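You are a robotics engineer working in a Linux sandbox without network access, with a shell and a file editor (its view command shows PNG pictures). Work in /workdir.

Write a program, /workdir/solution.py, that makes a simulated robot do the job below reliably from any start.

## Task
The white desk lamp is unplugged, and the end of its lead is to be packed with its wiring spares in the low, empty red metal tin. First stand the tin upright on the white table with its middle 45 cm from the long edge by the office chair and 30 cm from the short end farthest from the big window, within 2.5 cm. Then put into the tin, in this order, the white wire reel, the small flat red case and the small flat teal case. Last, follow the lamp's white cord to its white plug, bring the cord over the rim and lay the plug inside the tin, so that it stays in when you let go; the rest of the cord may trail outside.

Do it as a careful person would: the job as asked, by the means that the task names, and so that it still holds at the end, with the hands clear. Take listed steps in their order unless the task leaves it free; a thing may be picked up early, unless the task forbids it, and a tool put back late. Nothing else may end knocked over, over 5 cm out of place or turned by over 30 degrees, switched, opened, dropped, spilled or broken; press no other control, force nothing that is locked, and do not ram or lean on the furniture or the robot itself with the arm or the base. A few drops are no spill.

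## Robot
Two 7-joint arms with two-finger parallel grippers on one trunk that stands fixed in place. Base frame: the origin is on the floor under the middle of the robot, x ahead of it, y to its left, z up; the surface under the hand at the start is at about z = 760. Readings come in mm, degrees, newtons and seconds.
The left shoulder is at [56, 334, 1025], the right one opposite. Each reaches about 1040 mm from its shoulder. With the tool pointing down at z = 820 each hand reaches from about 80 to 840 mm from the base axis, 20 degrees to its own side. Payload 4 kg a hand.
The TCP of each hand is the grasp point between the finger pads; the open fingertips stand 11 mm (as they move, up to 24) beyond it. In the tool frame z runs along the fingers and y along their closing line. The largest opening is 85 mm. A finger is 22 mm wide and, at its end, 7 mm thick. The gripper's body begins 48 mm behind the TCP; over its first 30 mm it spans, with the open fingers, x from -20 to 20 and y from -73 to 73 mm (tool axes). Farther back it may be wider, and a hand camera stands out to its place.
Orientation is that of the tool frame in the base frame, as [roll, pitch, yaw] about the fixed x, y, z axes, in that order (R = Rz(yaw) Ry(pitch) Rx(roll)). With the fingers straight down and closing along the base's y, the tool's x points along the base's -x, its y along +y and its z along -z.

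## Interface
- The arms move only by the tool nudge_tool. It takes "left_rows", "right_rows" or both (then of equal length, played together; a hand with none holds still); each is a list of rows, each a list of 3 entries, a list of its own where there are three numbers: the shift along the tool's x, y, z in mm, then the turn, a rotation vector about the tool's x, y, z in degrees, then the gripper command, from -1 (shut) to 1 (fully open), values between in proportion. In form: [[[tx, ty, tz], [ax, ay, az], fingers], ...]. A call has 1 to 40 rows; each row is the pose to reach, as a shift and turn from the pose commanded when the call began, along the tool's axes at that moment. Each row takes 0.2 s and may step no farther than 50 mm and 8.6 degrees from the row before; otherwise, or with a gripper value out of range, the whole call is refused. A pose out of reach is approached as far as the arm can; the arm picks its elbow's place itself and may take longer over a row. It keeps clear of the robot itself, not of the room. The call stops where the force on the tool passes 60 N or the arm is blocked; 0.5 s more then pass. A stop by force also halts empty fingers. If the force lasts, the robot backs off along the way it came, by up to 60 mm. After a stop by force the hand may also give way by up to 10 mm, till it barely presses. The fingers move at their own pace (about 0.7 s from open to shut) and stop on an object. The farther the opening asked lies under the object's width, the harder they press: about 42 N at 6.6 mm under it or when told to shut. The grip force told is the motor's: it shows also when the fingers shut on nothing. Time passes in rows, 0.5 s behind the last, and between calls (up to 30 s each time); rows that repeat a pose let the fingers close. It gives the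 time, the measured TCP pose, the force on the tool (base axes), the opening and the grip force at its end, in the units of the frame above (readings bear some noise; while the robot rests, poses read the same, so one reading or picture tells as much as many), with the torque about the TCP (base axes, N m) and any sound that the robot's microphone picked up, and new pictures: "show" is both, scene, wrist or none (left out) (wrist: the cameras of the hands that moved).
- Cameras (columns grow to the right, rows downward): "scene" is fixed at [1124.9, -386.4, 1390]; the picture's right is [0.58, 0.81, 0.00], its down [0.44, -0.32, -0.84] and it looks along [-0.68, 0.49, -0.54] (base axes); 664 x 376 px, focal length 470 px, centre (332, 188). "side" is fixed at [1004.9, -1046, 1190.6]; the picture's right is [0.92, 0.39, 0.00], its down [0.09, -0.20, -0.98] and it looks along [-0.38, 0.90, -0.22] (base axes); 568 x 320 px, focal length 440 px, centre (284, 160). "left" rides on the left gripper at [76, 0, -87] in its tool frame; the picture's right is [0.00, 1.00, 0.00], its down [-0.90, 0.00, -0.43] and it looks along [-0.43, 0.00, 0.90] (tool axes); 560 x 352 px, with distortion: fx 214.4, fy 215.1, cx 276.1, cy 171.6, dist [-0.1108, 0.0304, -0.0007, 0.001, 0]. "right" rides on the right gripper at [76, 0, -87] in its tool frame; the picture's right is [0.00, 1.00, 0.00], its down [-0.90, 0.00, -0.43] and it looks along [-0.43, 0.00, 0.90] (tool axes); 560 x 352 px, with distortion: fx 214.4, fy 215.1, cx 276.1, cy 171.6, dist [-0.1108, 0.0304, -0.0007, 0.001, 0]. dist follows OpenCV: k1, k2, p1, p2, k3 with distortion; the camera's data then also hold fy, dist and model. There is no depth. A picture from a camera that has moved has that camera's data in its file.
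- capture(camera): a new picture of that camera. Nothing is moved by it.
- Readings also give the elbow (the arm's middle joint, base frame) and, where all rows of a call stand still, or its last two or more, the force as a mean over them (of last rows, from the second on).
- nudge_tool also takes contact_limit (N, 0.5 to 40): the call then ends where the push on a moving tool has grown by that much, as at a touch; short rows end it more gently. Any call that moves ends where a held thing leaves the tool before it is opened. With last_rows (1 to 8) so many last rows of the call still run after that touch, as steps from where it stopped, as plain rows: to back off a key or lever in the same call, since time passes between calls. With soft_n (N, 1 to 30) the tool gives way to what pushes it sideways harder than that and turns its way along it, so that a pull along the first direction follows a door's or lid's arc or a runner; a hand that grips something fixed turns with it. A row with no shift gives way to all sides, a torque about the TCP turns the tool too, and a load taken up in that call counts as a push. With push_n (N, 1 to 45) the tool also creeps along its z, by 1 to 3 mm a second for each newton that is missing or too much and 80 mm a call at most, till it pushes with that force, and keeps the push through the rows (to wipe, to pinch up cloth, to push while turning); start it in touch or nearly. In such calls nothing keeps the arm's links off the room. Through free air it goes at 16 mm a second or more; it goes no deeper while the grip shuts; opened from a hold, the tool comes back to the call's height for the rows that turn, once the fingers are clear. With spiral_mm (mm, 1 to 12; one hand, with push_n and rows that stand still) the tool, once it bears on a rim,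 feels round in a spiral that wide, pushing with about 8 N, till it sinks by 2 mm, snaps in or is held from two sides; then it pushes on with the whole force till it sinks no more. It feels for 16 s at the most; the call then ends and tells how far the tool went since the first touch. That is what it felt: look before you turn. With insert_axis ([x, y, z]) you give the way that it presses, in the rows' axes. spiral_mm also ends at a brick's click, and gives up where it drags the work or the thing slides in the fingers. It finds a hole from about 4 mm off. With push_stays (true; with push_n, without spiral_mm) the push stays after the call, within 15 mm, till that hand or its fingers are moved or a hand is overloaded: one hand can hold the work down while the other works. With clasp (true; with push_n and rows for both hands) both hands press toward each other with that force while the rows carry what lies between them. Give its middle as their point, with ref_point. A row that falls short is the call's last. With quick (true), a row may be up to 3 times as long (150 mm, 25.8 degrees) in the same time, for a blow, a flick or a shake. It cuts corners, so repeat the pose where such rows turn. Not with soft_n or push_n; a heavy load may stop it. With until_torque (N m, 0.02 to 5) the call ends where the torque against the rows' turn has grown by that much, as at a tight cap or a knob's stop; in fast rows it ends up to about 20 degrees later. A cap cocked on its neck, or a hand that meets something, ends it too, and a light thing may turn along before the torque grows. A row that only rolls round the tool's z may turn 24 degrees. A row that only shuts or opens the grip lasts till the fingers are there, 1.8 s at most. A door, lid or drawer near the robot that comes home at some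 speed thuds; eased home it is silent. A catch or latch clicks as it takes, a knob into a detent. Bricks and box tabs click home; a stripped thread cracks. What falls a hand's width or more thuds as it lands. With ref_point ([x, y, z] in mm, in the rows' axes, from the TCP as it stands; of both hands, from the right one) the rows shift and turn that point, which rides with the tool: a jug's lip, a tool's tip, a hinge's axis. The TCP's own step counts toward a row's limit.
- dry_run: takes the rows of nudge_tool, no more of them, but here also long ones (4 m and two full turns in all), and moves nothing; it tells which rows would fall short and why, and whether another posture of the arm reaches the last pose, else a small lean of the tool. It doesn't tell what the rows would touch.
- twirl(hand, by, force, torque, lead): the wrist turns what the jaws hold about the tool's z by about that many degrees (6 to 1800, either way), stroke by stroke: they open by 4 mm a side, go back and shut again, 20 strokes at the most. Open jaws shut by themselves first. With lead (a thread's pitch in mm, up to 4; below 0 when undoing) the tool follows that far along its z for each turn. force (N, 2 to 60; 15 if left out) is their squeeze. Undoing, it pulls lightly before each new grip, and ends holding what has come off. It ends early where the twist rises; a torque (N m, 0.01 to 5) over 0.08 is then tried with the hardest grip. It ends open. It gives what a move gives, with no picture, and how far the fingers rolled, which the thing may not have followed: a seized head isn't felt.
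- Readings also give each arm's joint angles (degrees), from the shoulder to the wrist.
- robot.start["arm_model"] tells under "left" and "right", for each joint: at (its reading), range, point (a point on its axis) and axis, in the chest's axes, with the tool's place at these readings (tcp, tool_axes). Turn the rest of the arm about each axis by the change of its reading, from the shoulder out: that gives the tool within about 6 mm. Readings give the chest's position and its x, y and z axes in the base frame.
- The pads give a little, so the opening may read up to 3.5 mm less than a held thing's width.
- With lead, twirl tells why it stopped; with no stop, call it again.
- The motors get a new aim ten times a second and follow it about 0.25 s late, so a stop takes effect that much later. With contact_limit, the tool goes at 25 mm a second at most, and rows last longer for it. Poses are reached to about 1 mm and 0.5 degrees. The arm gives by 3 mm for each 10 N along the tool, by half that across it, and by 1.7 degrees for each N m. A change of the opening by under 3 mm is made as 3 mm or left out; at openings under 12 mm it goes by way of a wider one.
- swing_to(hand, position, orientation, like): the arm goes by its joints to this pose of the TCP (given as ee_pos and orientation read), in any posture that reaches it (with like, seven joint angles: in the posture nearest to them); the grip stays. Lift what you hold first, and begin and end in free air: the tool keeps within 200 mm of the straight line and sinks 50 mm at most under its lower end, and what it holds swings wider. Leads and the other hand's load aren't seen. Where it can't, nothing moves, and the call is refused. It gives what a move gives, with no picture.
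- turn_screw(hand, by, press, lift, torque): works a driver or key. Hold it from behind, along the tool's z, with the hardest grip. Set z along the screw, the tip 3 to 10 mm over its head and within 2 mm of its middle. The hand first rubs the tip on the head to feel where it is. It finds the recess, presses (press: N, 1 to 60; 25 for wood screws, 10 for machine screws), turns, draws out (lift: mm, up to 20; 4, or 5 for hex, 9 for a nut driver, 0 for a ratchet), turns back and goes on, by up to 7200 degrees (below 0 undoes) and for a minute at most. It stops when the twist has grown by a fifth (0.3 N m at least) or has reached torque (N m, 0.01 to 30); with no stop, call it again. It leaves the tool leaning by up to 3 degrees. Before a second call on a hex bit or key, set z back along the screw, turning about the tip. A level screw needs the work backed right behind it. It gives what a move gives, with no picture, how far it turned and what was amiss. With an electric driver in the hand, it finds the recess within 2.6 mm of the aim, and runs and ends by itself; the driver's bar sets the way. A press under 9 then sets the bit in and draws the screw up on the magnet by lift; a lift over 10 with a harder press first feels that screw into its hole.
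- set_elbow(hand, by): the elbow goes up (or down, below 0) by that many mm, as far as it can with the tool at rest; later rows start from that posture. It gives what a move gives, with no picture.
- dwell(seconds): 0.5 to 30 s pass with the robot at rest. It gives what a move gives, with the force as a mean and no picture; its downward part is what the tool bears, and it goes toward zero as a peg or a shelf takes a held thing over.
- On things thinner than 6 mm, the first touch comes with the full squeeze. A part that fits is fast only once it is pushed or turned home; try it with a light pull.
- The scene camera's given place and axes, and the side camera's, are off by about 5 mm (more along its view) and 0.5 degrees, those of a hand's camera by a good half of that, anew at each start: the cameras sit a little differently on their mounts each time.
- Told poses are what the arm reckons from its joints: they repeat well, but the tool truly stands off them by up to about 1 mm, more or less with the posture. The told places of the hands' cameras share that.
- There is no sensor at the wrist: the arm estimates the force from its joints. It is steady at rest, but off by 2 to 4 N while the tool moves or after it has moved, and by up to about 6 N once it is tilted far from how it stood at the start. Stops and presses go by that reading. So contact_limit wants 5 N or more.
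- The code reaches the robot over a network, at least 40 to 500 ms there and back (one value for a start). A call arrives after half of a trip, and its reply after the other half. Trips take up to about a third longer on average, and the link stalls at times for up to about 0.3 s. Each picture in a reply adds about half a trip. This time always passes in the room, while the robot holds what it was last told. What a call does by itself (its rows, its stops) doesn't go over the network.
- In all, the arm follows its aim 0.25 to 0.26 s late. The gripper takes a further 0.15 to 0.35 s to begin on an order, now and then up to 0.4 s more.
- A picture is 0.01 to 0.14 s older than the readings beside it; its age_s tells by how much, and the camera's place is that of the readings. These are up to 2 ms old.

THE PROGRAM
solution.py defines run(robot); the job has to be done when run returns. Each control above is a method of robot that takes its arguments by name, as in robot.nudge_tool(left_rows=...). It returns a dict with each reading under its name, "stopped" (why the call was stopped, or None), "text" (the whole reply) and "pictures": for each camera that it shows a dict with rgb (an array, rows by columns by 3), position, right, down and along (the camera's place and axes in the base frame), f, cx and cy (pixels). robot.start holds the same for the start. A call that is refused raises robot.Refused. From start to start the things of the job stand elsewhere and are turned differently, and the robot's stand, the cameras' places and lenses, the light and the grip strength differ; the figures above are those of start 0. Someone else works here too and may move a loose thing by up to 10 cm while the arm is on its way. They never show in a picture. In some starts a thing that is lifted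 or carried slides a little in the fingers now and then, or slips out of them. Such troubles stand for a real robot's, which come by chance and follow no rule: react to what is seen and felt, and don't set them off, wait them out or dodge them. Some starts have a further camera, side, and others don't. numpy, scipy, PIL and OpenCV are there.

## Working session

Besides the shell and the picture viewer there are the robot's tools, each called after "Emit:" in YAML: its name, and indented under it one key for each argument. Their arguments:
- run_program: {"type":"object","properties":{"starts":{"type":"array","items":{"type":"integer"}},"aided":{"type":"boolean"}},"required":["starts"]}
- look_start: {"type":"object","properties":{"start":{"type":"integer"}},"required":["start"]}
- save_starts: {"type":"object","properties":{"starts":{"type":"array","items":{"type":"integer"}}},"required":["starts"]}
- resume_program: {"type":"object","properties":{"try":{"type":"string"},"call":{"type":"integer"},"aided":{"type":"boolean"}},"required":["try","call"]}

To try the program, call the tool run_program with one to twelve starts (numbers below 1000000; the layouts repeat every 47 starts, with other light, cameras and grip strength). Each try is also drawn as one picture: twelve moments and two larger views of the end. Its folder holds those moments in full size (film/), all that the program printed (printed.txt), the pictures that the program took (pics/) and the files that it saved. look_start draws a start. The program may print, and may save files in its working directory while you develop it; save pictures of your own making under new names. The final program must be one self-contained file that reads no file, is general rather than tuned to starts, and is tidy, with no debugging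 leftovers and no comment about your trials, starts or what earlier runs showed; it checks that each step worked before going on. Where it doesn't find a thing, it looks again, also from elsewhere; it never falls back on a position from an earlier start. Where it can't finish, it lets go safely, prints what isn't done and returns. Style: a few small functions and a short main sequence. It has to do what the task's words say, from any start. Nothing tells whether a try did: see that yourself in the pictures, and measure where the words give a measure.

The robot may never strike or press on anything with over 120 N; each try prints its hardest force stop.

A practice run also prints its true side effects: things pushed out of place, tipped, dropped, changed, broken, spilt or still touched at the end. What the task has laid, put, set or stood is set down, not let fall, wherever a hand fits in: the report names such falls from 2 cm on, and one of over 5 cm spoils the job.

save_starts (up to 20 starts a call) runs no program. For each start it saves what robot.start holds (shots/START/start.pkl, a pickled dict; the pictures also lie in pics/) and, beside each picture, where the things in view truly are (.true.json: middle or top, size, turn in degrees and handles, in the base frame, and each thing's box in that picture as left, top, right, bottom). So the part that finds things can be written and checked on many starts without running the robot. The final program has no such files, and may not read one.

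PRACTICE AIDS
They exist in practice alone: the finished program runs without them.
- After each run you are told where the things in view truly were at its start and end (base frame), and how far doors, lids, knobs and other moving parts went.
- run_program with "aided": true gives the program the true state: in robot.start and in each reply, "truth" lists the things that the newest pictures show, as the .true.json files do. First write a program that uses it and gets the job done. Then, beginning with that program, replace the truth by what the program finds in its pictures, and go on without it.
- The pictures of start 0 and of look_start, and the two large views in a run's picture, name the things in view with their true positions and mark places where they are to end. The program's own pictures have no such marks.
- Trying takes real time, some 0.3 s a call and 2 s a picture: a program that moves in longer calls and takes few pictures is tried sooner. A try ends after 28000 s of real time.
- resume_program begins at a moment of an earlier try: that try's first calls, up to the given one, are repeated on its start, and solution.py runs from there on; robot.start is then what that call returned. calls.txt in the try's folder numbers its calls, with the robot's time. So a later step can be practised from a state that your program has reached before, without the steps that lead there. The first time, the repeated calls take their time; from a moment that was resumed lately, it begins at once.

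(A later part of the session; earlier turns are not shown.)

```bash
cd /workdir; sed -n 520,1010p solution.py
```

```text
    """For each pose, the least gap (up to 30 mm) between the balls and the blocks, and that to the table."""
    points = poses.p[:, None] + balls[:, :3] @ poses.R.transpose(0, 2, 1)
    gaps = np.full(len(points), 30.0)
    for block in blocks:
        near = np.minimum(distance_to(block, backed(poses, 80).p), distance_to(block, backed(poses, 260).p)) < 165
        gaps[near] = np.minimum(gaps[near], (distance_to(block, points[near]) - balls[:, 3]).min(1))
    return gaps, (points[..., 2] - balls[:, 3]).min(1) - TABLE


# ---------------------------------------------------------------- one arm

class Arm:
    """An arm's last readings, the opening asked of its jaws, what they hold, and where its camera truly sits."""

    def __init__(self, robot, side):
        self.robot, self.side, self.reading = robot, side, robot.start
        self.home = Pose(HOME[side], attitude(0, 15))
        self.asked, self.load = 85.0, None
        self.offset, self.trust = np.zeros(3), 0.5

    def told(self, name):
        return self.reading[f"{self.side}_{name}"]

    @property
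    def pose(self):
        return Pose(np.array(self.told("ee_pos")), turn("xyz", *self.told("orientation")))

    @property
    def opening(self):
        return self.told("grip_width")

    def holds(self, name):
        return self.load is not None and self.load.name == name

    def bearing(self, point):
        return heading_of(point - SHOULDER[self.side])

    def twist(self, poses):
        return abs(wrap(heading_of(poses.R[..., 0]) - self.bearing(poses.p)))

    def wrist(self, poses):
        """The way from the shoulder to the wrist."""
        return backed(poses, HAND).p - SHOULDER[self.side]

    def reaches(self, poses):
        far = np.linalg.norm(self.wrist(poses), axis=-1)
        return (far > 275) & (far < 727) & (self.twist(poses) < 140)

    def straightness(self, poses):
        """From 0 to 1, how near the hand comes to lining up with the forearm, where the wrist may flip over."""
        wrist = self.wrist(poses)
        far, tool = np.linalg.norm(wrist, axis=-1), poses.R[..., 2]
        bend = np.arccos(np.clip((far ** 2 + FOREARM ** 2 - UPPER_ARM ** 2) / (2 * FOREARM * far), -1, 1))
        droop = bend - np.arcsin(wrist[..., 2] / far)
        ahead = (tool * unit(wrist * [1, 1, 0])).sum(-1)
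        return np.clip((20 - np.degrees(np.arctan2(-tool[..., 2], ahead) - droop)) / 20, 0, 1)

    @property
    def wound(self):
        """Whether the wrist's joints stand so far round that they may run into their stops."""
        return abs(self.told("joint angles")[4]) > 95

    def view(self, picture):
        """The picture as a view; with the jaws wide open it also serves to check the camera's mount."""
        if self.opening > 84:
            offset, trust = camera_offset(View(picture, self.pose, self.opening), self.opening)
            if trust > self.trust:
                self.offset, self.trust = offset, trust
        return View(picture, self.pose, self.opening, self.offset)

    def look(self):
        return self.view(self.robot.capture(camera=self.side)["pictures"][self.side])

    def play(self, poses, **options):
        start = inverse(self.pose)
        fingers = float(np.clip(self.asked / 42.5 - 1, -1, 1))
        steps = [compose(start, pose) for pose in poses]
        rows = [[s.p.tolist(), Rotation.from_matrix(s.R).as_rotvec(degrees=True).tolist(), fingers] for s in steps]
        self.reading = self.robot.nudge_tool(**{self.side + "_rows": rows}, show="none", **options)
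        if self.load and (self.opening < self.load.least or "left the tool" in (self.reading["stopped"] or "")):
            name, self.load = self.load.name, None
            raise Trouble(f"the {name} left the fingers")
        return self.reading["stopped"]

    def follow(self, goals, step, **options):
        poses = path(self.pose, goals, step, min(step / 2, 7.0))
        for first in range(0, len(poses), 40):
            stopped = self.play(poses[first:first + 40], **options)
            if stopped:
                return stopped
        return None

    def move(self, *goals, step=36.0):
        """Go through the poses on straight lines; slowly with the plug, lest its cord tug at the lamp."""
        stopped = self.follow(goals, 7.0 if self.holds("plug") else step)
        if stopped:
            raise Trouble(f"the {self.side} arm was stopped: {stopped}")

    def feel(self, *goals, limit=7.0):
        """Go slowly and stop at a touch; gives the way that is left, a degree of turn counting as a millimetre."""
        self.follow(goals, 5.0, contact_limit=limit)
        return np.linalg.norm(goals[-1].p - self.pose.p) + max(angle_between(goals[-1], self.pose) - 3, 0)

    def grip(self, opening):
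        self.asked, self.load = opening, None
        self.play([self.pose] * 2)
        return self.opening

    def raise_elbow(self):
        """Bring the elbow back up where it has swung out sideways."""
        if abs(self.told("joint angles")[2]) > 40 and self.told("elbow")[2] < 1300:
            self.reading = self.robot.set_elbow(hand=self.side, by=250)

    def swing_home(self):
        """Take up the usual posture: elbow up, camera ahead."""
        turn_in = self.bearing(self.home.p) * (1 if self.side == "right" else -1)
        self.reading = self.robot.swing_to(
            hand=self.side, position=self.home.p.tolist(), like=[turn_in, 10, 0, 90, 0, 60, 0],
            orientation=Rotation.from_matrix(self.home.R).as_euler("xyz", degrees=True).tolist())

# ---------------------------------------------------------------- the table and what stands on it

# In the table's frame x runs along the edge by the chair and y along the short end, from their common corner.
GOAL = np.array([300.0, 450.0, 0.0])
PALE_EDGE = (3.0, 0.0)  # by how much the table seems larger, as the side of its short end shows pale too
WORK_AREA = (800, 680)
LOOKOUTS = [(230, 230, 72, 450), (470, 170, 68, 420), (270, 500, 68, 380), (100, 100, 78, 330), (100, 400, 72, 330),
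            (620, 120, 62, 300), (520, 380, 60, 330), (300, 60, 72, 300)]  # x, y, how steeply and from how far
CORD_LOOKOUTS = [(240, 760, 62, 330), (320, 430, 68, 360), (130, 470, 70, 330)]
CORD_ROOT, CORD_LENGTH = np.array([480.0, 760.0, 0.0]), 560.0
FURNISHING = {  # middle, half sizes, turn, rounding
    "lamp head": ((500, 570, 298), (192, 24, 14), 0, 0), "lamp arm": ((500, 650, 370), (25, 75, 70), 0, 0),
    "lamp post": ((515, 700, 215), (30, 18, 215), 0, 0), "lamp foot": ((530, 685, 10), (62, 67, 12), 0, 0),
    "speaker": ((106, 912, 54), (40, 40, 54), 10, 10), "spool": ((599, 100, 23), (18, 18, 23), 0, 18),
    "pot": ((660, 880, 95), (165, 125, 97), 0, 30), "stapler": ((720, 700, 20), (100, 60, 20), 0, 0),
    "canvas": ((400, 925, 95), (95, 60, 97), 0, 0), "tall canvas": ((320, 960, 140), (80, 22, 140), 0, 0),
    "wall": ((400, 1100, 240), (900, 110, 600), 0, 0), "cart": ((-200, 800, -60), (180, 250, 200), 0, 0),
    "mat": ((900, 405, -20), (252, 146, 20), 0, 0),
}
TURNED_HEAD = ((527, 547, 298), (192, 24, 14), 20, 0)  # where the lamp's head goes if the cord tugs its foot round


def table_edges(view):
    """Points in the table's plane where a plain, pale surface ends, with the directions into that surface."""
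    rgb = cv2.GaussianBlur(view.picture["rgb"], (0, 0), 1).astype(np.float32)
    low, high = rgb.min(2), rgb.max(2)
    slope = np.stack([cv2.Sobel(low, cv2.CV_32F, 1, 0), cv2.Sobel(low, cv2.CV_32F, 0, 1)], -1)
    free = ~ndimage.binary_dilation(view.hidden, iterations=12)
    plain = free & (high - low < 0.22 * high) & (low > 0.55 * np.percentile(low[free], 90))
    plain &= np.linalg.norm(slope, axis=-1) < 32
    edges = cv2.Canny(np.int16(slope[..., 0]), np.int16(slope[..., 1]), 40, 80, L2gradient=True)
    rows, columns = np.nonzero(free & (edges > 0))
    pixels, inward = np.c_[columns, rows], unit(slope[rows, columns])
    points, further, inside = (view.on_plane(pixels + step, TABLE) for step in (0, inward[:, ::-1] * [-1, 1], inward))
    normals = unit(np.cross(further - points, UP))
    normals *= np.sign(((inside - points) * normals).sum(1, keepdims=True))
    good = np.all([sample(np.float32(plain), pixels + step * inward) > 0.5 for step in (6, 10, 14)], axis=0)
    good &= ((points - view.eye) @ view.axes[2] > 0) & (np.linalg.norm(points - view.eye, axis=1) < 1000)
    return np.c_[points, normals][good]


def find_table(views):
    """The table's frame, from the two edges that meet at the corner before the robot; None if they don't show."""
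    edges = np.concatenate([table_edges(view) for view in views])

    def strongest_line(inward):
        offsets = edges[edges[:, 3:] @ inward > 0.95, :3] @ inward
        votes = ndimage.gaussian_filter1d(np.histogram(offsets, 800, (-200, 600))[0].astype(float), 3)
        return votes.max(), votes.argmax() - 199.5

    frames = [turn("z", yaw) for yaw in np.arange(-75, -15, 0.2)]
    lines = np.array([[strongest_line(R[:, axis]) for axis in (0, 1)] for R in frames])
    best = lines[:, :, 0].prod(1).argmax()
    votes, offsets = lines[best].T
    return Pose(frames[best] @ [*(offsets + PALE_EDGE), TABLE], frames[best]) if votes.min() > 2 else None


# ---------------------------------------------------------------- what is known, and getting about

Load = namedtuple("Load", "name pose least")  # a held thing, its pose in the tool frame, the least opening on it


def block_of(name, pose):
    kind = KINDS[name]
    middle = [*pose.p[:2], pose.p[2] if name == "plug" else pose.p[2] + kind.half[2]]
    return Block(upright(middle, heading_of(pose.R[:, 0])), np.array(kind.half), kind.rounding)


def room(arm, poses, opening, blocks):
    """The gap round the hand at each pose; far below zero where the arm can't take the pose."""
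    gaps, able = np.full(len(poses.p), -100.0), arm.reaches(poses)
    sideways, below = clearance(Pose(poses.p[able], poses.R[able]), hand_balls(opening), blocks)
    gaps[able] = np.where(below > 0, sideways, -100)
    return gaps


def laden_balls(arm):
    """Balls that fill the hand and what it holds."""
    balls = hand_balls(max(arm.asked, arm.opening))
    if not arm.load:
        return balls
    body = block_of(arm.load.name, upright((0, 0, 0), 0))
    corners = body.pose.p + (body.half - body.half[2]) * list(product((-1, 1), (-1, 1), [0]))
    radius = body.half[2] + 18 * arm.holds("plug")
    return np.r_[balls, np.c_[arm.load.pose.p + corners @ arm.load.pose.R.T, [radius] * 4]]


def ways_to(arm, goal):
    """Ways to the pose, as lists of their corners: straight, over the things or drawn back."""
    def turning_points(pose):
        back = unit((SHOULDER[arm.side] - pose.p) * [1, 1, 0])
        return [shifted(pose, max(TABLE + height - pose.p[2], 0) * UP + far * back)
                for height, far in [(0, 0), (90, 0), (140, 0), (90, 120), (180, 120), (200, 240)]]

    if np.linalg.norm(goal.p - arm.pose.p) < 50 and angle_between(goal, arm.pose) < 10:
        yield [goal]
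        return
    for first, last in product(turning_points(arm.pose), turning_points(goal)):
        middle = (first.p + last.p) / 2
        yield [first, last, goal]
        yield [first, Pose(middle, attitude(arm.bearing(middle), 25)), last, goal]


def viewpoints(arm, point, down, far, aside):
    """Poses that show the point from about that steeply above, that far off and that much aside: eyes, poses, costs.

    From afar the point is in the picture's middle; from close by it may be off it, to spare the wrist."""
    close = far < 250
    changes = np.array(list(product((0, -10, 10, -20, 20, -35, 35, -50, 50), (0, -8, 8, -16, 16, -24, -32),
                                    (0, 30, 60, 100), (0, 0.5, 1) if close else [0], range(0, 1 + 60 * close, 10))))
    swing, dip, further, straighten, lower = changes.T
    swing, slope = aside + swing, down + dip
    eyes = point - (far + further)[:, None] * turn("ZY", arm.bearing(point) + swing, slope)[..., 0]
    R = attitude(arm.bearing(point) + swing * (1 - straighten), 90 + CAMERA_TILT - slope - lower)
    poses = Pose(eyes - R @ CAMERA, R)
    up, across, ahead = (unit(point - eyes)[:, None] @ R @ turn("y", -CAMERA_TILT))[:, 0].T
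    askance = np.maximum(np.maximum(np.abs(across) / 0.75, np.abs(up - 0.22 * ahead) / 0.3) - ahead, 0)
    return eyes, poses, np.abs(changes) @ [1, 1.2, 0.25, 2, 0.1] + 300 * askance + 30 * close * arm.straightness(poses)


class Bench:
    """The arms, the table, where the things on it were last seen and which ones are in the tin."""

    def __init__(self, robot):
        self.left, self.right = Arm(robot, "left"), Arm(robot, "right")
        self.views = [arm.view(robot.start["pictures"][arm.side]) for arm in (self.left, self.right)]
        self.table, self.surveyed, self.packed = None, False, []
        self.things, self.lost = {}, {}  # the poses that hold, and those in doubt, of which the hands still keep clear
        self.cord, self.tugged = np.zeros((0, 3)), False  # the cord near the plug, and whether it may have been moved
        self.layings, self.berths = 0, []  # how often the plug was let go in the tin, and the poses meant for it
        self.mendings = 0  # how often the tin was set right with the plug in it
        self.balked = []  # the tool's poses in grips that failed

    def spot(self, x, y, z=0.0):
        return self.table.p + self.table.R @ [x, y, z]

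    @property
    def goal(self):
        return self.spot(*GOAL)

    def lead(self, plugs):
        """How much cord it takes from the lamp to the plug's sleeve."""
        return np.linalg.norm(plugs.p + 45 * plugs.R[..., 0] - self.spot(*CORD_ROOT), axis=-1)

    def blocks(self, but=()):
        fixed = [Block(compose(self.table, upright(middle, yaw)), np.array(half), rounding)
                 for middle, half, yaw, rounding in [*FURNISHING.values()] + [TURNED_HEAD] * self.tugged]
        return fixed + [block_of(name, pose) for name, pose in (self.lost | self.things).items() if name not in but]

    def travel(self, arm, goal):
        """Go to the pose by the shortest way that leaves room and doesn't pull on the cord."""
        def lead(poses):
            tethered = arm.holds("plug") or (arm.holds("tin") and self.layings)
            return self.lead(compose(poses, arm.load.pose)) if tethered else 0

        def cost(way):
            poses = batch(path(start, way, 30, 10))
            gaps, below = clearance(poses, balls, blocks)
            pull = np.maximum(lead(poses) - max(lead(start), lead(goal)) - 10, 0)
            squeeze = np.maximum(30 - np.minimum(gaps, below + 10), 0) ** 2 / 30
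            return (1 + 8 * ~arm.reaches(poses) + 3 * arm.straightness(poses) + squeeze + pull).sum()

        start, balls, blocks = arm.pose, laden_balls(arm), self.blocks()
        way = min(ways_to(arm, goal), key=cost)
        corners = [pose for pose in way if np.linalg.norm(pose.p - start.p) * np.linalg.norm(pose.p - goal.p) > 1]
        for pose in corners + [goal]:
            arm.move(pose)
            arm.raise_elbow()

    def unwind(self, arm):
        if arm.wound:
            self.travel(arm, arm.home)
            arm.swing_home()

    def look_at(self, point, down, far, aside=0.0):
        """The left hand's view of the point, from where there is room and nothing is in the way."""
        arm = self.left
        eyes, poses, costs = viewpoints(arm, point, down, far, aside)
        blocks = [block for block in self.blocks() if distance_to(block, point) > 15]
        free = np.min([distance_to(block, np.linspace(point, eyes, 20)).min(0) for block in blocks], axis=0)
        costs += 2 * np.maximum(28 - free, 0) + 10 * np.maximum(25 - room(arm, poses, 85, self.blocks()), 0)
        arm.asked = arm.asked if arm.load else 85
        self.travel(arm, Pose(poses.p[costs.argmin()], poses.R[costs.argmin()]))
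        return arm.look()

    def image_for(self, view, name):
        tone = KINDS[name].tone
        if name == "tin" or "tin" not in self.things:
            return view.maps[tone]
        return view.without(tone, self.things["tin"].p + np.r_[circle(55, 60, 16), circle(46, 0, 16)][:, :3])

    def notice(self, view, name):
        """Look for the thing all over the table in the view, and note its pose if it is there."""
        kind, image = KINDS[name], self.image_for(view, name)
        places = spots(view, image, kind.spot, 2 * kind.half[2], self.table, WORK_AREA, 8 if name == "reel" else 3)
        pose, score = fit(view, image, name, places) if len(places) else (None, 0)
        if score > kind.sure:
            self.things[name] = pose
        return score > kind.sure

    def confirm(self, view, name, within, shown=0.8):
        """Check that the thing, of which that share should show, lies as last seen; note its pose more exactly."""
        def unmoved(pose, limit):
            return apart(pose.p, before.p) < limit and not ("case" in name and angle_between(before, pose) > 20)

        before = self.lost[name] = self.things.pop(name)
        pose, score = fit(view, self.image_for(view, name), name, before.p[None], 4.0)
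        if score > shown * KINDS[name].sure and unmoved(pose, min(within, 12)):
            self.things[name] = pose
        elif not (self.notice(view, name) and unmoved(self.things[name], within)):
            raise Trouble(f"the {name} isn't as it was last seen")

    def search(self, names):
        """Look over the table from one place after another till all the things are found; gives the views."""
        views = []
        for x, y, down, far in LOOKOUTS:
            missing = [name for name in names if name not in self.things]
            if not missing:
                break
            views.append(self.look_at(self.spot(x, y), down, far))
            for name in missing:
                self.notice(views[-1], name)
        return views

    def where(self, name):
        if name not in self.things:
            find_plug(self) if name == "plug" else self.search([name])
        if name not in self.things:
            raise Trouble(f"the {name} is not to be seen")
        return self.things[name]


# ---------------------------------------------------------------- choosing a grip, taking and setting down

# Both poses are the tool's in the thing's frame: as the jaws come round it, and once they have squared it.
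Grip = namedtuple("Grip", "entry hold opening width cost")
Plan = namedtuple("Plan", "arm grip target mark")


def fingers_at(tip, R, width):
    return backed(Pose(np.array(tip, float), R), fingertip(width))


def tin_grips(opening, height):
    """The tin is taken by its wall, on the hand's right or left, the fingertips reaching down to that height."""
    for heading, tilt, side in product(range(0, 360, 15), (15, 22, 30, 38), (-1, 1)):
        tip = (0, (41 + height / 9) * side, height)
        hold = compose(upright((0, 0, 0), heading), fingers_at(tip, attitude(0, tilt, -9 * side), 2))
        yield Grip(hold, hold, opening, 6, 0)


def spare_grips(name, tilts, either_way=False):
    """The reel is taken from any side, a case by its ends or, if either way will do, also by its sides."""
    headings = range(0, 360, 15) if name == "reel" else range(0, 360, 90 if either_way else 180)
    for heading, tilt, play in product(headings, tilts, (22, 12)):
        width = 38 if "case" in name and heading % 180 else KINDS[name].width
        ahead = min(tilt / 4 - (6 if name == "reel" else 10), 0)
        tip = (ahead, 0, 13 if name == "reel" else max(6.5, 2.5 + 11 * np.sin(np.radians(tilt))))
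        hold = compose(upright((0, 0, 0), heading), fingers_at(tip, attitude(0, tilt), width))
        yield Grip(hold, hold, width + play, width, 12 - play / 2)


def ease(arm, poses, opening, blocks):
    """How well the hand can come to the poses: by the room round it, an easy wrist and a steep tool, camera on top."""
    gaps = np.minimum(room(arm, poses, opening, blocks), room(arm, backed(poses, 50), opening, blocks))
    rise, lean, pitch = np.degrees(np.arcsin(0.999 * poses.R[:, 2].T))
    strain = arm.twist(poses) / 30 + 3 * arm.straightness(poses) + (90 + pitch) / 8 + np.maximum(pitch + 40, 0) / 2
    strain += np.abs(lean) / 5 + np.maximum(-10 - rise, 0) / 2
    return np.where(gaps > -2, np.minimum(gaps, 15) - strain, -np.inf)


def likeness(poses, others):
    """For each of the others, a cost for the poses that are much like it."""
    return [np.maximum(15 - np.linalg.norm(poses.p - other.p, axis=1) / 2 - angle_between(other, poses) / 3, 0)
            for other in others]


def plan_move(bench, name, grips, targets, arms, blocks=None):
    """The best arm, grip and target (from pairs of a pose and its cost), or None if none will do.

    The hand has to keep clear of the other things, or of the blocks given for the thing's place and for the target."""
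    thing, grips, picks = bench.where(name), list(grips), []
    here, there = blocks or [bench.blocks([name])] * 2
    if not targets:
        return None
    for arm, opening in product(arms, {grip.opening for grip in grips}):
        alike = [grip for grip in grips if grip.opening == opening]
        entries = compose(thing, batch(grip.entry for grip in alike))
        marks = ease(arm, entries, opening, here) - 6 * (arm is bench.right) - sum(likeness(entries, bench.balked))
        picks += [(mark - grip.cost, arm, grip) for mark, grip in zip(marks, alike) if mark > -np.inf]
    places, costs = batch(pose for pose, _ in targets), np.array([cost for _, cost in targets])
    plan, tried = None, set()
    for mark, arm, grip in sorted(picks, key=lambda pick: -pick[0]):
        if (arm, id(grip.hold)) in tried or (plan and mark + 15 - costs.min() < plan.mark):
            continue
        tried.add((arm, id(grip.hold)))
        marks = mark + ease(arm, compose(places, grip.hold), grip.width + 10, there) - costs
        if marks.max() > (plan.mark if plan else -np.inf):
            plan = Plan(arm, grip, targets[marks.argmax()][0], marks.max())
    return plan


def take(bench, name, plan):
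    """Grip the thing and lift it, looking at it again before and after the fingers come round it."""
    arm, grip = plan.arm, plan.grip
    check = confirm_plug if name == "plug" else Bench.confirm
    arm.asked = 85
    bench.unwind(arm)
    bench.travel(arm, backed(compose(bench.things[name], grip.entry), 65))
    check(bench, arm.look(), name, 20)
    entry = compose(bench.things[name], grip.entry)
    arm.grip(grip.opening)
    arm.move(backed(entry, 42))
    bench.balked.append(entry)
    if arm.feel(entry) > 5:
        raise Trouble(f"the fingers met something at the {name}")
    if name != "plug":
        bench.confirm(arm.look(), name, 7)
    width = arm.grip(0)
    del bench.things[name]
    if not (width > 2.5 if name == "plug" else abs(width - grip.width) < 5):
        arm.grip(grip.opening)
        raise Trouble(f"the grip on the {name} is {width:.0f} mm wide")
    bench.balked.pop()
    bench.lost.pop(name, None)
    arm.load = Load(name, inverse(grip.hold), width / 2 if name == "tin" else width / 3)
    arm.move(shifted(arm.pose, (45 if name == "plug" else 30) * UP), step=10)


def let_go(arm, play):
    """Open the jaws by that much and draw them back, from the plug far enough to clear its cord."""
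    away = backed(arm.pose, 100 if arm.holds("plug") else 55)
    arm.grip(arm.opening + play)
    arm.move(away, step=10)


def set_down(bench, arm, target):
    """Lower the held thing till the table bears it, and let go."""
    name, pose = arm.load.name, compose(target, inverse(arm.load.pose))
    bench.travel(arm, shifted(pose, 25 * UP))
    arm.feel(shifted(pose, -5 * UP))
    let_go(arm, 18)
    bench.things[name] = target


def free_spots(bench, name):
    """Poses on the near part of the table, clear of the other things and the goal, that suit the left hand."""
    others = [pose.p for other, pose in bench.things.items() if other != name] + [bench.goal]
    places = [bench.spot(x, y) for x, y in product(range(90, 400, 60), range(90, 340, 60))]
    gaps = [min(apart(place, other) for other in others) for place in places]
    costs = [max(170 - gap, 0) / 10 + apart(place, bench.spot(200, 200)) / 50 for place, gap in zip(places, gaps)]
    return [(upright(place, bench.left.bearing(place) + flip), cost)
            for place, gap, cost in zip(places, gaps, costs) if gap > 115 for flip in (0, 180)]


def fetch_near(bench, name):
    """Bring a spare, with either hand, to where the left hand can take it well."""
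    grips = spare_grips(name, (5, 15, 25, 35, 45), either_way=True)
    plan = plan_move(bench, name, grips, free_spots(bench, name), [bench.left, bench.right])
    if plan is None:
        raise Trouble(f"no hand can get at the {name}")
    if plan.arm is bench.right:
        bench.travel(bench.left, bench.left.home)
    take(bench, name, plan)
    set_down(bench, plan.arm, plan.target)
    if plan.arm is bench.right:
        bench.travel(bench.right, bench.right.home)


def tin_frame(bench):
    """The tin's place, with x towards the wall by which the spares are stacked."""
```

```bash
cd /workdir; sed -n 1010,1490p solution.py
```

```text
    """The tin's place, with x towards the wall by which the spares are stacked."""
    return upright(bench.where("tin").p, bench.left.bearing(bench.goal) - 35)


def check_tin(bench):
    """Look into the tin from above and note where it stands; gives the view."""
    view = bench.look_at(bench.where("tin").p + 40 * UP, 80, 220)
    bench.confirm(view, "tin", 45)
    return view


# ---------------------------------------------------------------- handling the plug

def bare_table(bench, view):
    """The view with all blanked that is known not to be the table, the cord or the plug."""
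    rows, columns = view.hidden.shape
    pixels = np.stack(np.meshgrid(np.arange(1.5, columns, 4), np.arange(1.5, rows, 4)), -1)
    floor = view.on_plane(pixels, TABLE)
    known = ((floor - bench.table.p) @ bench.table.R)[..., :2].min(-1) < 10
    known |= (floor - view.eye) @ view.axes[2] < 0
    for block, height in product(bench.blocks(["plug"]), (0, 20, 40, 60, 80, 100, 140, 180)):
        if height < min(block.pose.p[2] + block.half[2] + 10, view.eye[2]) - TABLE:
            known |= distance_to(block, floor + (view.eye - floor) * height / (view.eye[2] - TABLE)) < 8
    view = copy(view)
    view.hide(cv2.resize(np.uint8(known), (columns, rows), interpolation=cv2.INTER_NEAREST) > 0)
    return view


def likely_plugs(bench, views, centre, radius):
    """The likeliest plugs that lie on the table within the radius of the centre, clear of the other things."""
    places = bench.table.p + np.array(list(product(range(10, 620, 6), range(150, 960, 6), [0]))) @ bench.table.R.T
    places = places[np.linalg.norm((places - centre)[:, :2], axis=1) < radius]
    places = places[np.linalg.norm(places - bench.spot(*CORD_ROOT), axis=1) > (195 if bench.berths else 110)]
    places = places[np.min([distance_to(block, places + 20 * UP) for block in bench.blocks(["plug"])], axis=0) > 12]
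    return spot_plug([bare_table(bench, view) for view in views], places, 4) if len(places) else []


def inspect_plug(bench, place):
    """Look closely round the place from three sides, and note the plug's pose and its cord if it is there."""
    bench.things["plug"] = upright(place, 0)
    views = [bench.look_at(place, 80, 220)]
    for pose, _ in likely_plugs(bench, views, place, 130)[:1]:
        bench.things["plug"] = pose
        views += [bench.look_at(pose.p, 48, 200, aside) for aside in (45, -35)]
        bench.things["plug"], score = fit_plug(views, pose.p)
        if score > KINDS["plug"].sure:
            bench.cord = cord_points(views, bench.things["plug"])
            return True
    del bench.things["plug"]
    return False


def cord_views(bench, aside=0):
    return [bench.look_at(bench.spot(x, y), down, far, aside) for x, y, down, far in CORD_LOOKOUTS]


def find_plug(bench):
    """Look over all that the cord can reach, and take the likeliest plug that also holds up from close by."""
    for aside in (0, -25):
        for pose, _ in likely_plugs(bench, cord_views(bench, aside), bench.spot(*CORD_ROOT), CORD_LENGTH)[:2]:
            if inspect_plug(bench, pose.p):
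                return


def inspect_tin(bench):
    """Look into the tin from two sides and from above; note the plug's pose and its cord if it is in it or on it."""
    bench.things.pop("plug", None)
    views = [bench.look_at(bench.where("tin").p + 60 * UP, 55, 230, aside) for aside in (55, -55)]
    views.append(check_tin(bench))
    plug = fit_plug_at_tin(views, tin_frame(bench))
    if plug:
        bench.things["plug"], bench.cord = plug, cord_points(views, plug)


def at_tin(bench, plug):
    return apart(plug.p, bench.where("tin").p) < 55


def fresh_plug(bench):
    """The plug's pose, as seen just before it is handled."""
    plug, bench.tugged = bench.things.get("plug"), True
    if plug and not at_tin(bench, plug):
        inspect_plug(bench, plug.p)
    if bench.layings and ("plug" not in bench.things or at_tin(bench, bench.things["plug"])):
        inspect_tin(bench)
    return bench.where("plug")


def confirm_plug(bench, view, name, within):
    """Check that the plug still lies as it was last seen."""
    before = bench.things[name]
    C, _, scores = refine(plug_score([view], before.p), *batch([before] * 4), 2.0, np.eye(3)[:2], UP[None])
    if scores[0] < 0.5 * KINDS[name].sure or apart(C[0], before.p) > within:
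        raise Trouble("the plug isn't as it was last seen")


def cord_strain(bench, plug, targets):
    """By how many degrees the plug at the targets is turned against its springy cord, which swings about the lamp."""
    root = bench.spot(*CORD_ROOT)
    swing = heading_of(targets.p - root) - heading_of(plug.p - root)
    return angle_between(Pose(None, turn("z", swing) @ plug.R), targets)


def plug_skin():
    """Points spread evenly over the plug's body, its sleeve and its pins."""
    around = np.random.default_rng(0).uniform(-1, 1, (6000, 3)) * (PLUG_HALF + 1)
    core = np.clip(around, -PLUG_CORE, PLUG_CORE)
    body = (core + PLUG_BEVEL * unit(around - core))[np.abs(plug_distance(upright((0, 0, 0), 0), around)) < 1]
    sleeve = [circle(4.4 if x < 35 else 2.3, x, 16)[:, [2, 0, 1]] + 2.5 * UP for x in range(21, 44, 2)]
    pins = [circle(2, z, 4)[:, :3] + [0, y, 0] for y in (-9.5, 9.5) for z in range(-31, -12, 3)]
    return np.concatenate([body, *sleeve, *pins])


# A way to hold the plug: the point between the pads, the closing lines, the width, how askew the jaws may come.
Pinch = namedtuple("Pinch", "middle lines width askews cost")
PINCHES = [Pinch((0, 0, 0), turn("z", [0, 180]), 35.4, range(-32, 33, 8), 0),  # by its sides
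           Pinch((0, 0, 0), turn("z", [90, 270]), 39.6, range(-24, 25, 8), 6),  # by its ends
           Pinch((0, 0, 0), turn("x", [90, 270]), 24, range(-24, 25, 12), 4),  # by its faces
           Pinch((35, 0, 2.5), turn("x", range(0, 360, 20)), 8.8, [0], 0)]  # by its sleeve
TIPS = np.array(list(product((-15, -10, -5, 0, 5, 10, 15), [0], (-8, -4, 0, 4, 9))), float)


def under_pads(points, margin):
    """For each place of the fingertips, which of the points (tool axes) the pads sweep over as they shut."""
    return (np.abs(points[:, 0] - TIPS[:, :1]) < 11 + margin) & (points[:, 2] < TIPS[:, 2:] + margin)


def pad_cover(body, half):
    """How much of the plug (tool axes) the emptier pad gets; nothing where a wider part comes between the pads."""
    across = body[:, 1]
    cover = np.minimum(*(under_pads(body, -2) @ (side * across > half - 1.2).astype(float) for side in (-1, 1)))
    return cover * ((under_pads(body, 1) * np.abs(across)).max(1) < half + 1)


def wedging(body):
    """A cost for a body (tool axes) that is wider beside the pads than between them: they may squeeze it out."""
    beside = [across.max() - (under_pads(body, -2) * across).max(1) for across in (body[:, 1], -body[:, 1])]
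    return 3 * np.maximum(np.max(beside, axis=0) - 2.5, 0)


def tangling(cord, half):
    """A cost for cord (tool axes) that the pads would sweep up, or that would run between the knuckles and catch."""
    aside = np.abs(cord[:, 1])
    swept = under_pads(cord, 4) & (aside > max(half - 4, 7)) & (aside < half + 50)
    caught = (aside < half + 25) & (np.abs(cord[:, 0] - TIPS[:, :1]) < 24) & (cord[:, 2] < TIPS[:, 2:] - 34)
    return np.minimum(swept.sum(1) / 2, 30) + np.clip((caught.sum(1) - 8) / 2, 0, 25)


def pinch_entries(arm, plug, pinch, square):
    """The ways in which the arm can come round the plug for a square hold, with their costs.

    The jaws may come askew, as they square the plug when they shut, unless they shut nearly along a diagonal."""
    askews = np.array(list(product(pinch.askews, repeat=2)))
    entries = square @ turn("XZ", *askews.T)
    shares = np.sort(np.abs(entries[:, :, 1]) / PLUG_CORE)
    awry = shares[:, 1] / shares[:, 2] * askews.any(1)
    tools = fingers_at(plug.p + plug.R @ pinch.middle, plug.R @ entries, pinch.width)
    usable = (awry < 0.6) & (tools.R[:, 2, 2] < -0.2) & arm.reaches(tools)
    return zip(entries[usable], (np.hypot(*askews.T) / 6 + 25 * awry ** 2)[usable])


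def plug_grips(bench):
    """Grips on the plug, costed by how much of it the pads get and by the cord in their way."""
    plug, skin = bench.things["plug"], plug_skin()
    solid = plug_distance(upright((0, 0, 0), 0), skin) < 0.5
    for pinch in PINCHES:
        half, body, cord = pinch.width / 2, skin - pinch.middle, (bench.cord - plug.p) @ plug.R - pinch.middle
        for line, rise in product(pinch.lines, range(0, 360, 12)):
            square = line @ turn("y", rise) @ attitude(0, 0)
            holds = [fingers_at(pinch.middle + square @ tip, square, pinch.width) for tip in TIPS]
            hold_costs = pinch.cost + 240 / (pad_cover(body @ square, half) + 2)
            for R, askew in pinch_entries(bench.left, plug, pinch, square):
                spans = (under_pads(body @ R, 1) * np.abs(body @ R[:, 1])).max(1)
                costs = hold_costs + askew + 2 * np.maximum(spans - half - 8, 0) + tangling(cord @ R, half)
                costs += (askew > 0) * wedging(body[solid] @ R)
                for index, play in product(np.nonzero(costs < 60)[0], (10, 22)):
                    entry = fingers_at(pinch.middle + R @ TIPS[index], R, pinch.width)
                    opening = min(6 * round((2 * spans[index] + play) / 6), 84)
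                    yield Grip(entry, holds[index], opening, pinch.width, costs[index] + (22 - play) / 2)


def plug_spots(bench, plug):
    """Poses in which the plug lies handy, with its cord at ease and off the goal."""
    root = bench.spot(*CORD_ROOT)
    others = [pose.p for name, pose in bench.things.items() if name != "plug"] + [bench.goal]
    lead, targets = np.clip(apart(plug.p, root) + 15, 310, 320 if bench.berths else 430), []
    for angle, swing in product(range(185, 222, 4), range(-180, 180, 12)):
        place = root + bench.table.R @ turn("z", angle)[:, 0] * lead
        gap = min(apart(place, other) for other in others)
        target = Pose(np.r_[place[:2], min(plug.p[2], TABLE + 32)], turn("z", swing) @ plug.R)
        if gap > 110:
            cost = max(190 - gap, 0) / 5 + apart(place, SHOULDER["left"]) / 15 + cord_strain(bench, plug, target) / 8
            targets.append((target, cost))
    return targets


def fetch_plug(bench):
    """Bring the plug into the open, beside the goal."""
    grips = [grip._replace(hold=grip.entry) for grip in plug_grips(bench)]
    plan = plan_move(bench, "plug", grips, plug_spots(bench, bench.things["plug"]), [bench.left])
    if plan is None:
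        raise Trouble("the hand can't get at the plug")
    take(bench, "plug", plan)
    set_down(bench, plan.arm, plan.target)


# ---------------------------------------------------------------- the steps of the job

Step = namedtuple("Step", "words action")
TRIES = 10
# For each spare: the height on which it comes to lie, and how far it can lie towards the tin's far wall.
STACK = {"reel": (4, 14), "red case": (24, 14.5), "teal case": (38, 17)}
GAP = -22.0  # the middle of the gap that the stack leaves for the plug
LOWEST = 17  # with a spare held lower than this, the knuckles would wedge in the tin's rim


def survey(bench):
    """Take up the working posture, find the table and the things, and measure the table anew from all the views."""
    bench.right.swing_home()
    bench.left.swing_home()
    for heading in (0, -30, 30, 0):
        bench.table = find_table(bench.views)
        if bench.table:
            break
        bench.left.move(Pose(bench.left.home.p, attitude(heading, 15)))
        bench.views.append(bench.left.look())
    else:
        raise Trouble("the table's corner is not to be seen")
    views = bench.search(["tin", *SPARES])
    along_cord = cord_views(bench)
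    bench.table, bench.surveyed = find_table(bench.views + views + along_cord) or bench.table, True
    for pose, score in likely_plugs(bench, along_cord, bench.spot(*CORD_ROOT), CORD_LENGTH)[:1]:
        if score > 0.8 * KINDS["plug"].sure:
            bench.things["plug"] = pose


def goal_is_bare(bench):
    """Whether neither the plug nor its cord shows where the tin is to stand."""
    view = bench.look_at(bench.goal, 70, 280)
    if apart(bench.where("tin").p, bench.goal) < 170:
        bench.notice(view, "tin")
    rings = np.concatenate([circle(radius, 2, 90) for radius in range(2, 72, 2)])[:, :3] + bench.goal
    hull = view.hull(bench.things["tin"].p + np.r_[circle(60, 60, 16), circle(52, 0, 16)][:, :3])
    rings = rings[[cv2.pointPolygonTest(hull, pixel, False) < 0 for pixel in view.project(rings).tolist()]]
    ridges = sample(cv2.GaussianBlur(view.grey - cordless(view, bench.goal), (0, 0), 0.8), view.project(rings))
    return (ridges > 0.045).sum() < 10


def clear_goal(bench):
    """Move the spares, the plug and its cord off the place where the tin is to stand."""
    for name in SPARES:
        if name in bench.things and apart(bench.things[name].p, bench.goal) < 95:
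            fetch_near(bench, name)
    for _ in range(2):
        if apart(bench.where("plug").p, bench.goal) > 150 and goal_is_bare(bench):
            break
        fresh_plug(bench)
        fetch_plug(bench)


def plug_riders(bench):
    """Blocks for the plug and its sleeve if they are in the tin; moving the tin means checking the plug anew."""
    if bench.layings and "plug" not in bench.things:
        inspect_tin(bench)
    if "plug" not in bench.things or not at_tin(bench, bench.things["plug"]):
        return []
    plug = bench.things.pop("plug")
    bench.packed, bench.mendings = list(SPARES), bench.mendings + 1
    return [block_of("plug", plug), Block(upright(plug.p + 34 * plug.R[:, 0], 0), np.full(3, 9), 9)]


def stand_tin(bench):
    """Stand the tin on the goal, without turning it if anything is in it, and check where it stands."""
    if apart(bench.where("tin").p, bench.goal) > 12:
        if not bench.layings:
            clear_goal(bench)
        riders, others = plug_riders(bench), bench.blocks(["tin"])
        grips, yaws = (tin_grips(20, 50), [0]) if bench.packed else (tin_grips(34, 36), range(0, 360, 15))
        targets = [(upright(bench.goal, yaw), 0) for yaw in yaws]
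        plan = plan_move(bench, "tin", grips, targets, [bench.left], (others + riders, others))
        if plan is None:
            raise Trouble("the hand can't get at the tin")
        take(bench, "tin", plan)
        set_down(bench, plan.arm, plan.target)
        bench.things["tin"] = upright(bench.goal, 0)
    check_tin(bench)


def in_tin(bench, x, height):
    """The pose in the tin that far from its middle towards the stack's wall, and that high."""
    return compose(tin_frame(bench), upright((x, 0, height), 0))


def shows_in_tin(bench, name):
    """Whether the spare's colour shows on top of the stack."""
    view, (floor, offset) = check_tin(bench), STACK[name]
    top = in_tin(bench, offset, floor + 2 * KINDS[name].half[2]).p
    rings = top + np.r_[circle(11, 0, 16), circle(16, 0, 16)][:, :3]
    return (sample(view.maps[KINDS[name].tone], view.project(rings)) > 0.15).mean() > 0.35


def plan_packing(bench, name):
    """The steepest grip with which the left hand gets the spare onto the stack, or None."""
    arm, (floor, offset) = bench.left, STACK[name]
    yaws = range(0, 360, 15) if name == "reel" else (0, 180)
    targets = [(compose(in_tin(bench, offset, floor), upright((0, 0, 0), yaw)), 0) for yaw in yaws]
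    blocks, above = (bench.blocks([name]), bench.blocks([name, "tin"])), in_tin(bench, offset, 85)
    tilts = [tilt for tilt in range(11, 35)
             if arm.reaches(compose(above, fingers_at((-7, 0, 6), attitude(0, tilt), 50)))]
    plans = (plan_move(bench, name, spare_grips(name, [tilt]), targets, [arm], blocks) for tilt in tilts[:13:4] or [35])
    return next(filter(None, plans), None)


def lower_spare(bench, name, plan):
    """Bring the held spare over the tin, lower it onto the stack and let go."""
    def held_at(x, height):
        return compose(in_tin(bench, x, height), hold)

    arm, (floor, offset) = plan.arm, STACK[name]
    hold = compose(upright((0, 0, 0), -heading_of(plan.grip.hold.R[:, 0])), plan.grip.hold)
    bench.travel(arm, held_at(10, 80))
    bench.confirm(arm.look(), "tin", 12)
    arm.move(held_at(10, 70))
    short = arm.feel(held_at(11, 58), held_at(offset, floor + 14), held_at(offset, max(floor + 1.5, LOWEST)))
    if short > 15:
        arm.move(held_at(10, 85), step=10)
        raise Trouble(f"the {name} doesn't go down into the tin")
    if short > 1.5:
        arm.move(shifted(arm.pose, 1.5 * UP))
    let_go(arm, 4.5)


def pack(bench, name):
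    """Lay a spare on the stack by the tin's far wall, which leaves a gap for the plug on the near side."""
    if name in bench.things or not shows_in_tin(bench, name):
        plan = plan_packing(bench, name)
        if plan is None:
            fetch_near(bench, name)
            plan = plan_packing(bench, name)
        if plan is None:
            raise Trouble(f"the left hand can't get at the {name}")
        take(bench, name, plan)
        lower_spare(bench, name, plan)
        if not shows_in_tin(bench, name):
            raise Trouble(f"the {name} doesn't show in the tin")
    bench.packed.append(name)


def berth_heights(R):
    """How high the plug's middle comes to lie in the gap beside the stack, for each way it is turned in the tin."""
    x, y, z = np.moveaxis(plug_skin()[::4] @ R.transpose(0, 2, 1) + [GAP, 0, 0], -1, 0)
    wall, stack = np.clip((np.hypot(x, y) - 38) / 0.115, 20, 60), np.clip(52 + 8 * (x + 3), 20, 52)
    return (np.maximum(wall, stack) - z).max(1)


def plug_berths(bench, plug):
    """Poses in which to let the plug go in the gap, costed by its height and by the strain and pull on its cord."""
    R = turn("ZYX", *np.array(list(product(range(0, 360, 15), range(0, -91, -15), range(0, 360, 15)))).T)
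    heights, R = np.maximum(berth_heights(R), [[56], [64]]).ravel(), np.tile(R, (2, 1, 1))
    berths = compose(tin_frame(bench), Pose((heights[:, None] + 3) * UP + [GAP, 0, 0], R))
    costs = (1.5 + bench.layings) * (plug_middle(berths)[:, 2] - TABLE - 49) + cord_strain(bench, plug, berths) / 6
    costs += np.maximum(bench.lead(berths) - 375, 0) / 2.5 + 6 * (berths.R[:, 2, 0] < 0.1)
    costs += sum(np.maximum(60 - angle_between(tried, berths), 0) / 3 for tried in bench.berths)
    return [(Pose(berths.p[i], berths.R[i]), costs[i]) for i in np.argsort(costs)[:2500]]


def seated(bench):
    """Whether the plug was last seen down in the tin; once it has been laid thrice, it may stand out of it a little."""
    if "plug" not in bench.things:
        return False
    middle = plug_middle(bench.things["plug"])
    return apart(middle, bench.where("tin").p) < 34 and middle[2] < TABLE + (62 if bench.layings < 3 else 70)


def plan_laying(bench):
    """A grip and a berth for the plug; if it is taken off the tin, the fingers stay above the rim."""
    plug, (floor, offset) = bench.things["plug"], STACK["teal case"]
    tin, others = block_of("tin", tin_frame(bench)), bench.blocks(["plug", "tin"])
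    here = others + [tin._replace(half=np.array([80, 80, 30]), rounding=80) if at_tin(bench, plug) else tin]
    there = others + [block_of("teal case", in_tin(bench, offset, floor)), tin._replace(hollow=True)]
    return plan_move(bench, "plug", plug_grips(bench), plug_berths(bench, plug), [bench.left], (here, there))


def lower_plug(bench, plan):
    """Bring the held plug over the rim, lower it into the gap beside the stack and let go."""
    def over_gap(height):
        return compose(Pose(in_tin(bench, GAP, height).p, plan.target.R), plan.grip.hold)

    arm, height = plan.arm, berth_heights((tin_frame(bench).R.T @ plan.target.R)[None])[0]
    bench.berths.append(plan.target)
    bench.travel(arm, over_gap(108))
    bench.confirm(arm.look(), "tin", 25, shown=0.5)
    arm.move(over_gap(102))
    short = arm.feel(over_gap(max(height - 4, 48)))
    if arm.pose.p[2] > over_gap(80).p[2]:
        arm.move(over_gap(108))
        raise Trouble("the plug doesn't go down into the tin")
    if short > 1.5:
        arm.move(shifted(arm.pose, 1.5 * UP))
    bench.layings += 1
    let_go(arm, 8)


def lay_plug(bench):
    """Lay the plug into the tin, and check that it has stayed down in it."""
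    plug = fresh_plug(bench)
    if not seated(bench):
        plan = plan_laying(bench)
        if not at_tin(bench, plug) and (plan is None or (plan.mark < -32 and apart(plug.p, SHOULDER["left"]) > 850)):
            fetch_plug(bench)
            fresh_plug(bench)
            plan = plan_laying(bench)
        if plan is None:
            bench.layings += at_tin(bench, plug)
            raise Trouble("there is no good grip on the plug")
        take(bench, "plug", plan)
        if abs(plan.arm.opening - plan.grip.width) > 6:
            raise Trouble("the plug lies askew in the fingers")
        lower_plug(bench, plan)
        inspect_tin(bench)
    if not seated(bench):
        raise Trouble("the plug doesn't lie down in the tin")
    bench.packed.append("plug")


def recover(bench):
    """After a mishap: set down what a hand still holds, and draw the hands back."""
    for arm in (bench.left, bench.right):
        if arm.load:
            name = arm.load.name
            held = compose(arm.pose, arm.load.pose)
            below = Pose(np.r_[held.p[:2], TABLE + 22 * (name == "plug")], held.R)
            targets = [(below, 60)] + (plug_spots(bench, below) if name == "plug" else free_spots(bench, name))
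            marks = ease(arm, compose(batch(pose for pose, _ in targets), inverse(arm.load.pose)), 60, bench.blocks())
            set_down(bench, arm, targets[(marks - [cost for _, cost in targets]).argmax()][0])
        elif arm.pose.p[2] < TABLE + 70 and arm.pose.R[2, 2] < -0.3:
            arm.move(backed(arm.pose, 55), step=15)
    if bench.surveyed and apart(bench.right.pose.p, bench.right.home.p) > 20:
        bench.travel(bench.right, bench.right.home)


def next_step(bench):
    """The first part of the job that is still to do, or None."""
    if not bench.surveyed:
        return Step("finding the table and the things", survey)
    tolerance = 21 if bench.mendings else 17 if bench.layings else 14
    if "tin" not in bench.things or apart(bench.things["tin"].p, bench.goal) > tolerance:
        return Step("standing the tin at its place", stand_tin)
    for name in SPARES:
        if name not in bench.packed:
            return Step(f"putting the {name} into the tin", partial(pack, name=name))
    if "plug" not in bench.packed:
        return Step("laying the plug into the tin", lay_plug)
    return None


def withdraw(bench):
    if bench.table:
        bench.travel(bench.left, bench.left.home)


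def attempt(robot, bench, step):
    """Try a step with empty hands; tells whether it went through."""
    try:
        recover(bench)
        step.action(bench)
    except (Trouble, robot.Refused) as trouble:
        print(f"Trouble in {step.words}: {trouble}.")
        return False
    return True


def run(robot):
    bench, tries = Bench(robot), Counter()
    while (step := next_step(bench)) and tries[step.words] < TRIES:
        tries[step.words] += 1
        attempt(robot, bench, step)
    for _ in range(TRIES):
        if attempt(robot, bench, Step("taking the hands away", withdraw)):
            break
    print(f"Not done: {step.words}, and what follows it." if step else "The tin stands at its place, packed.")
```

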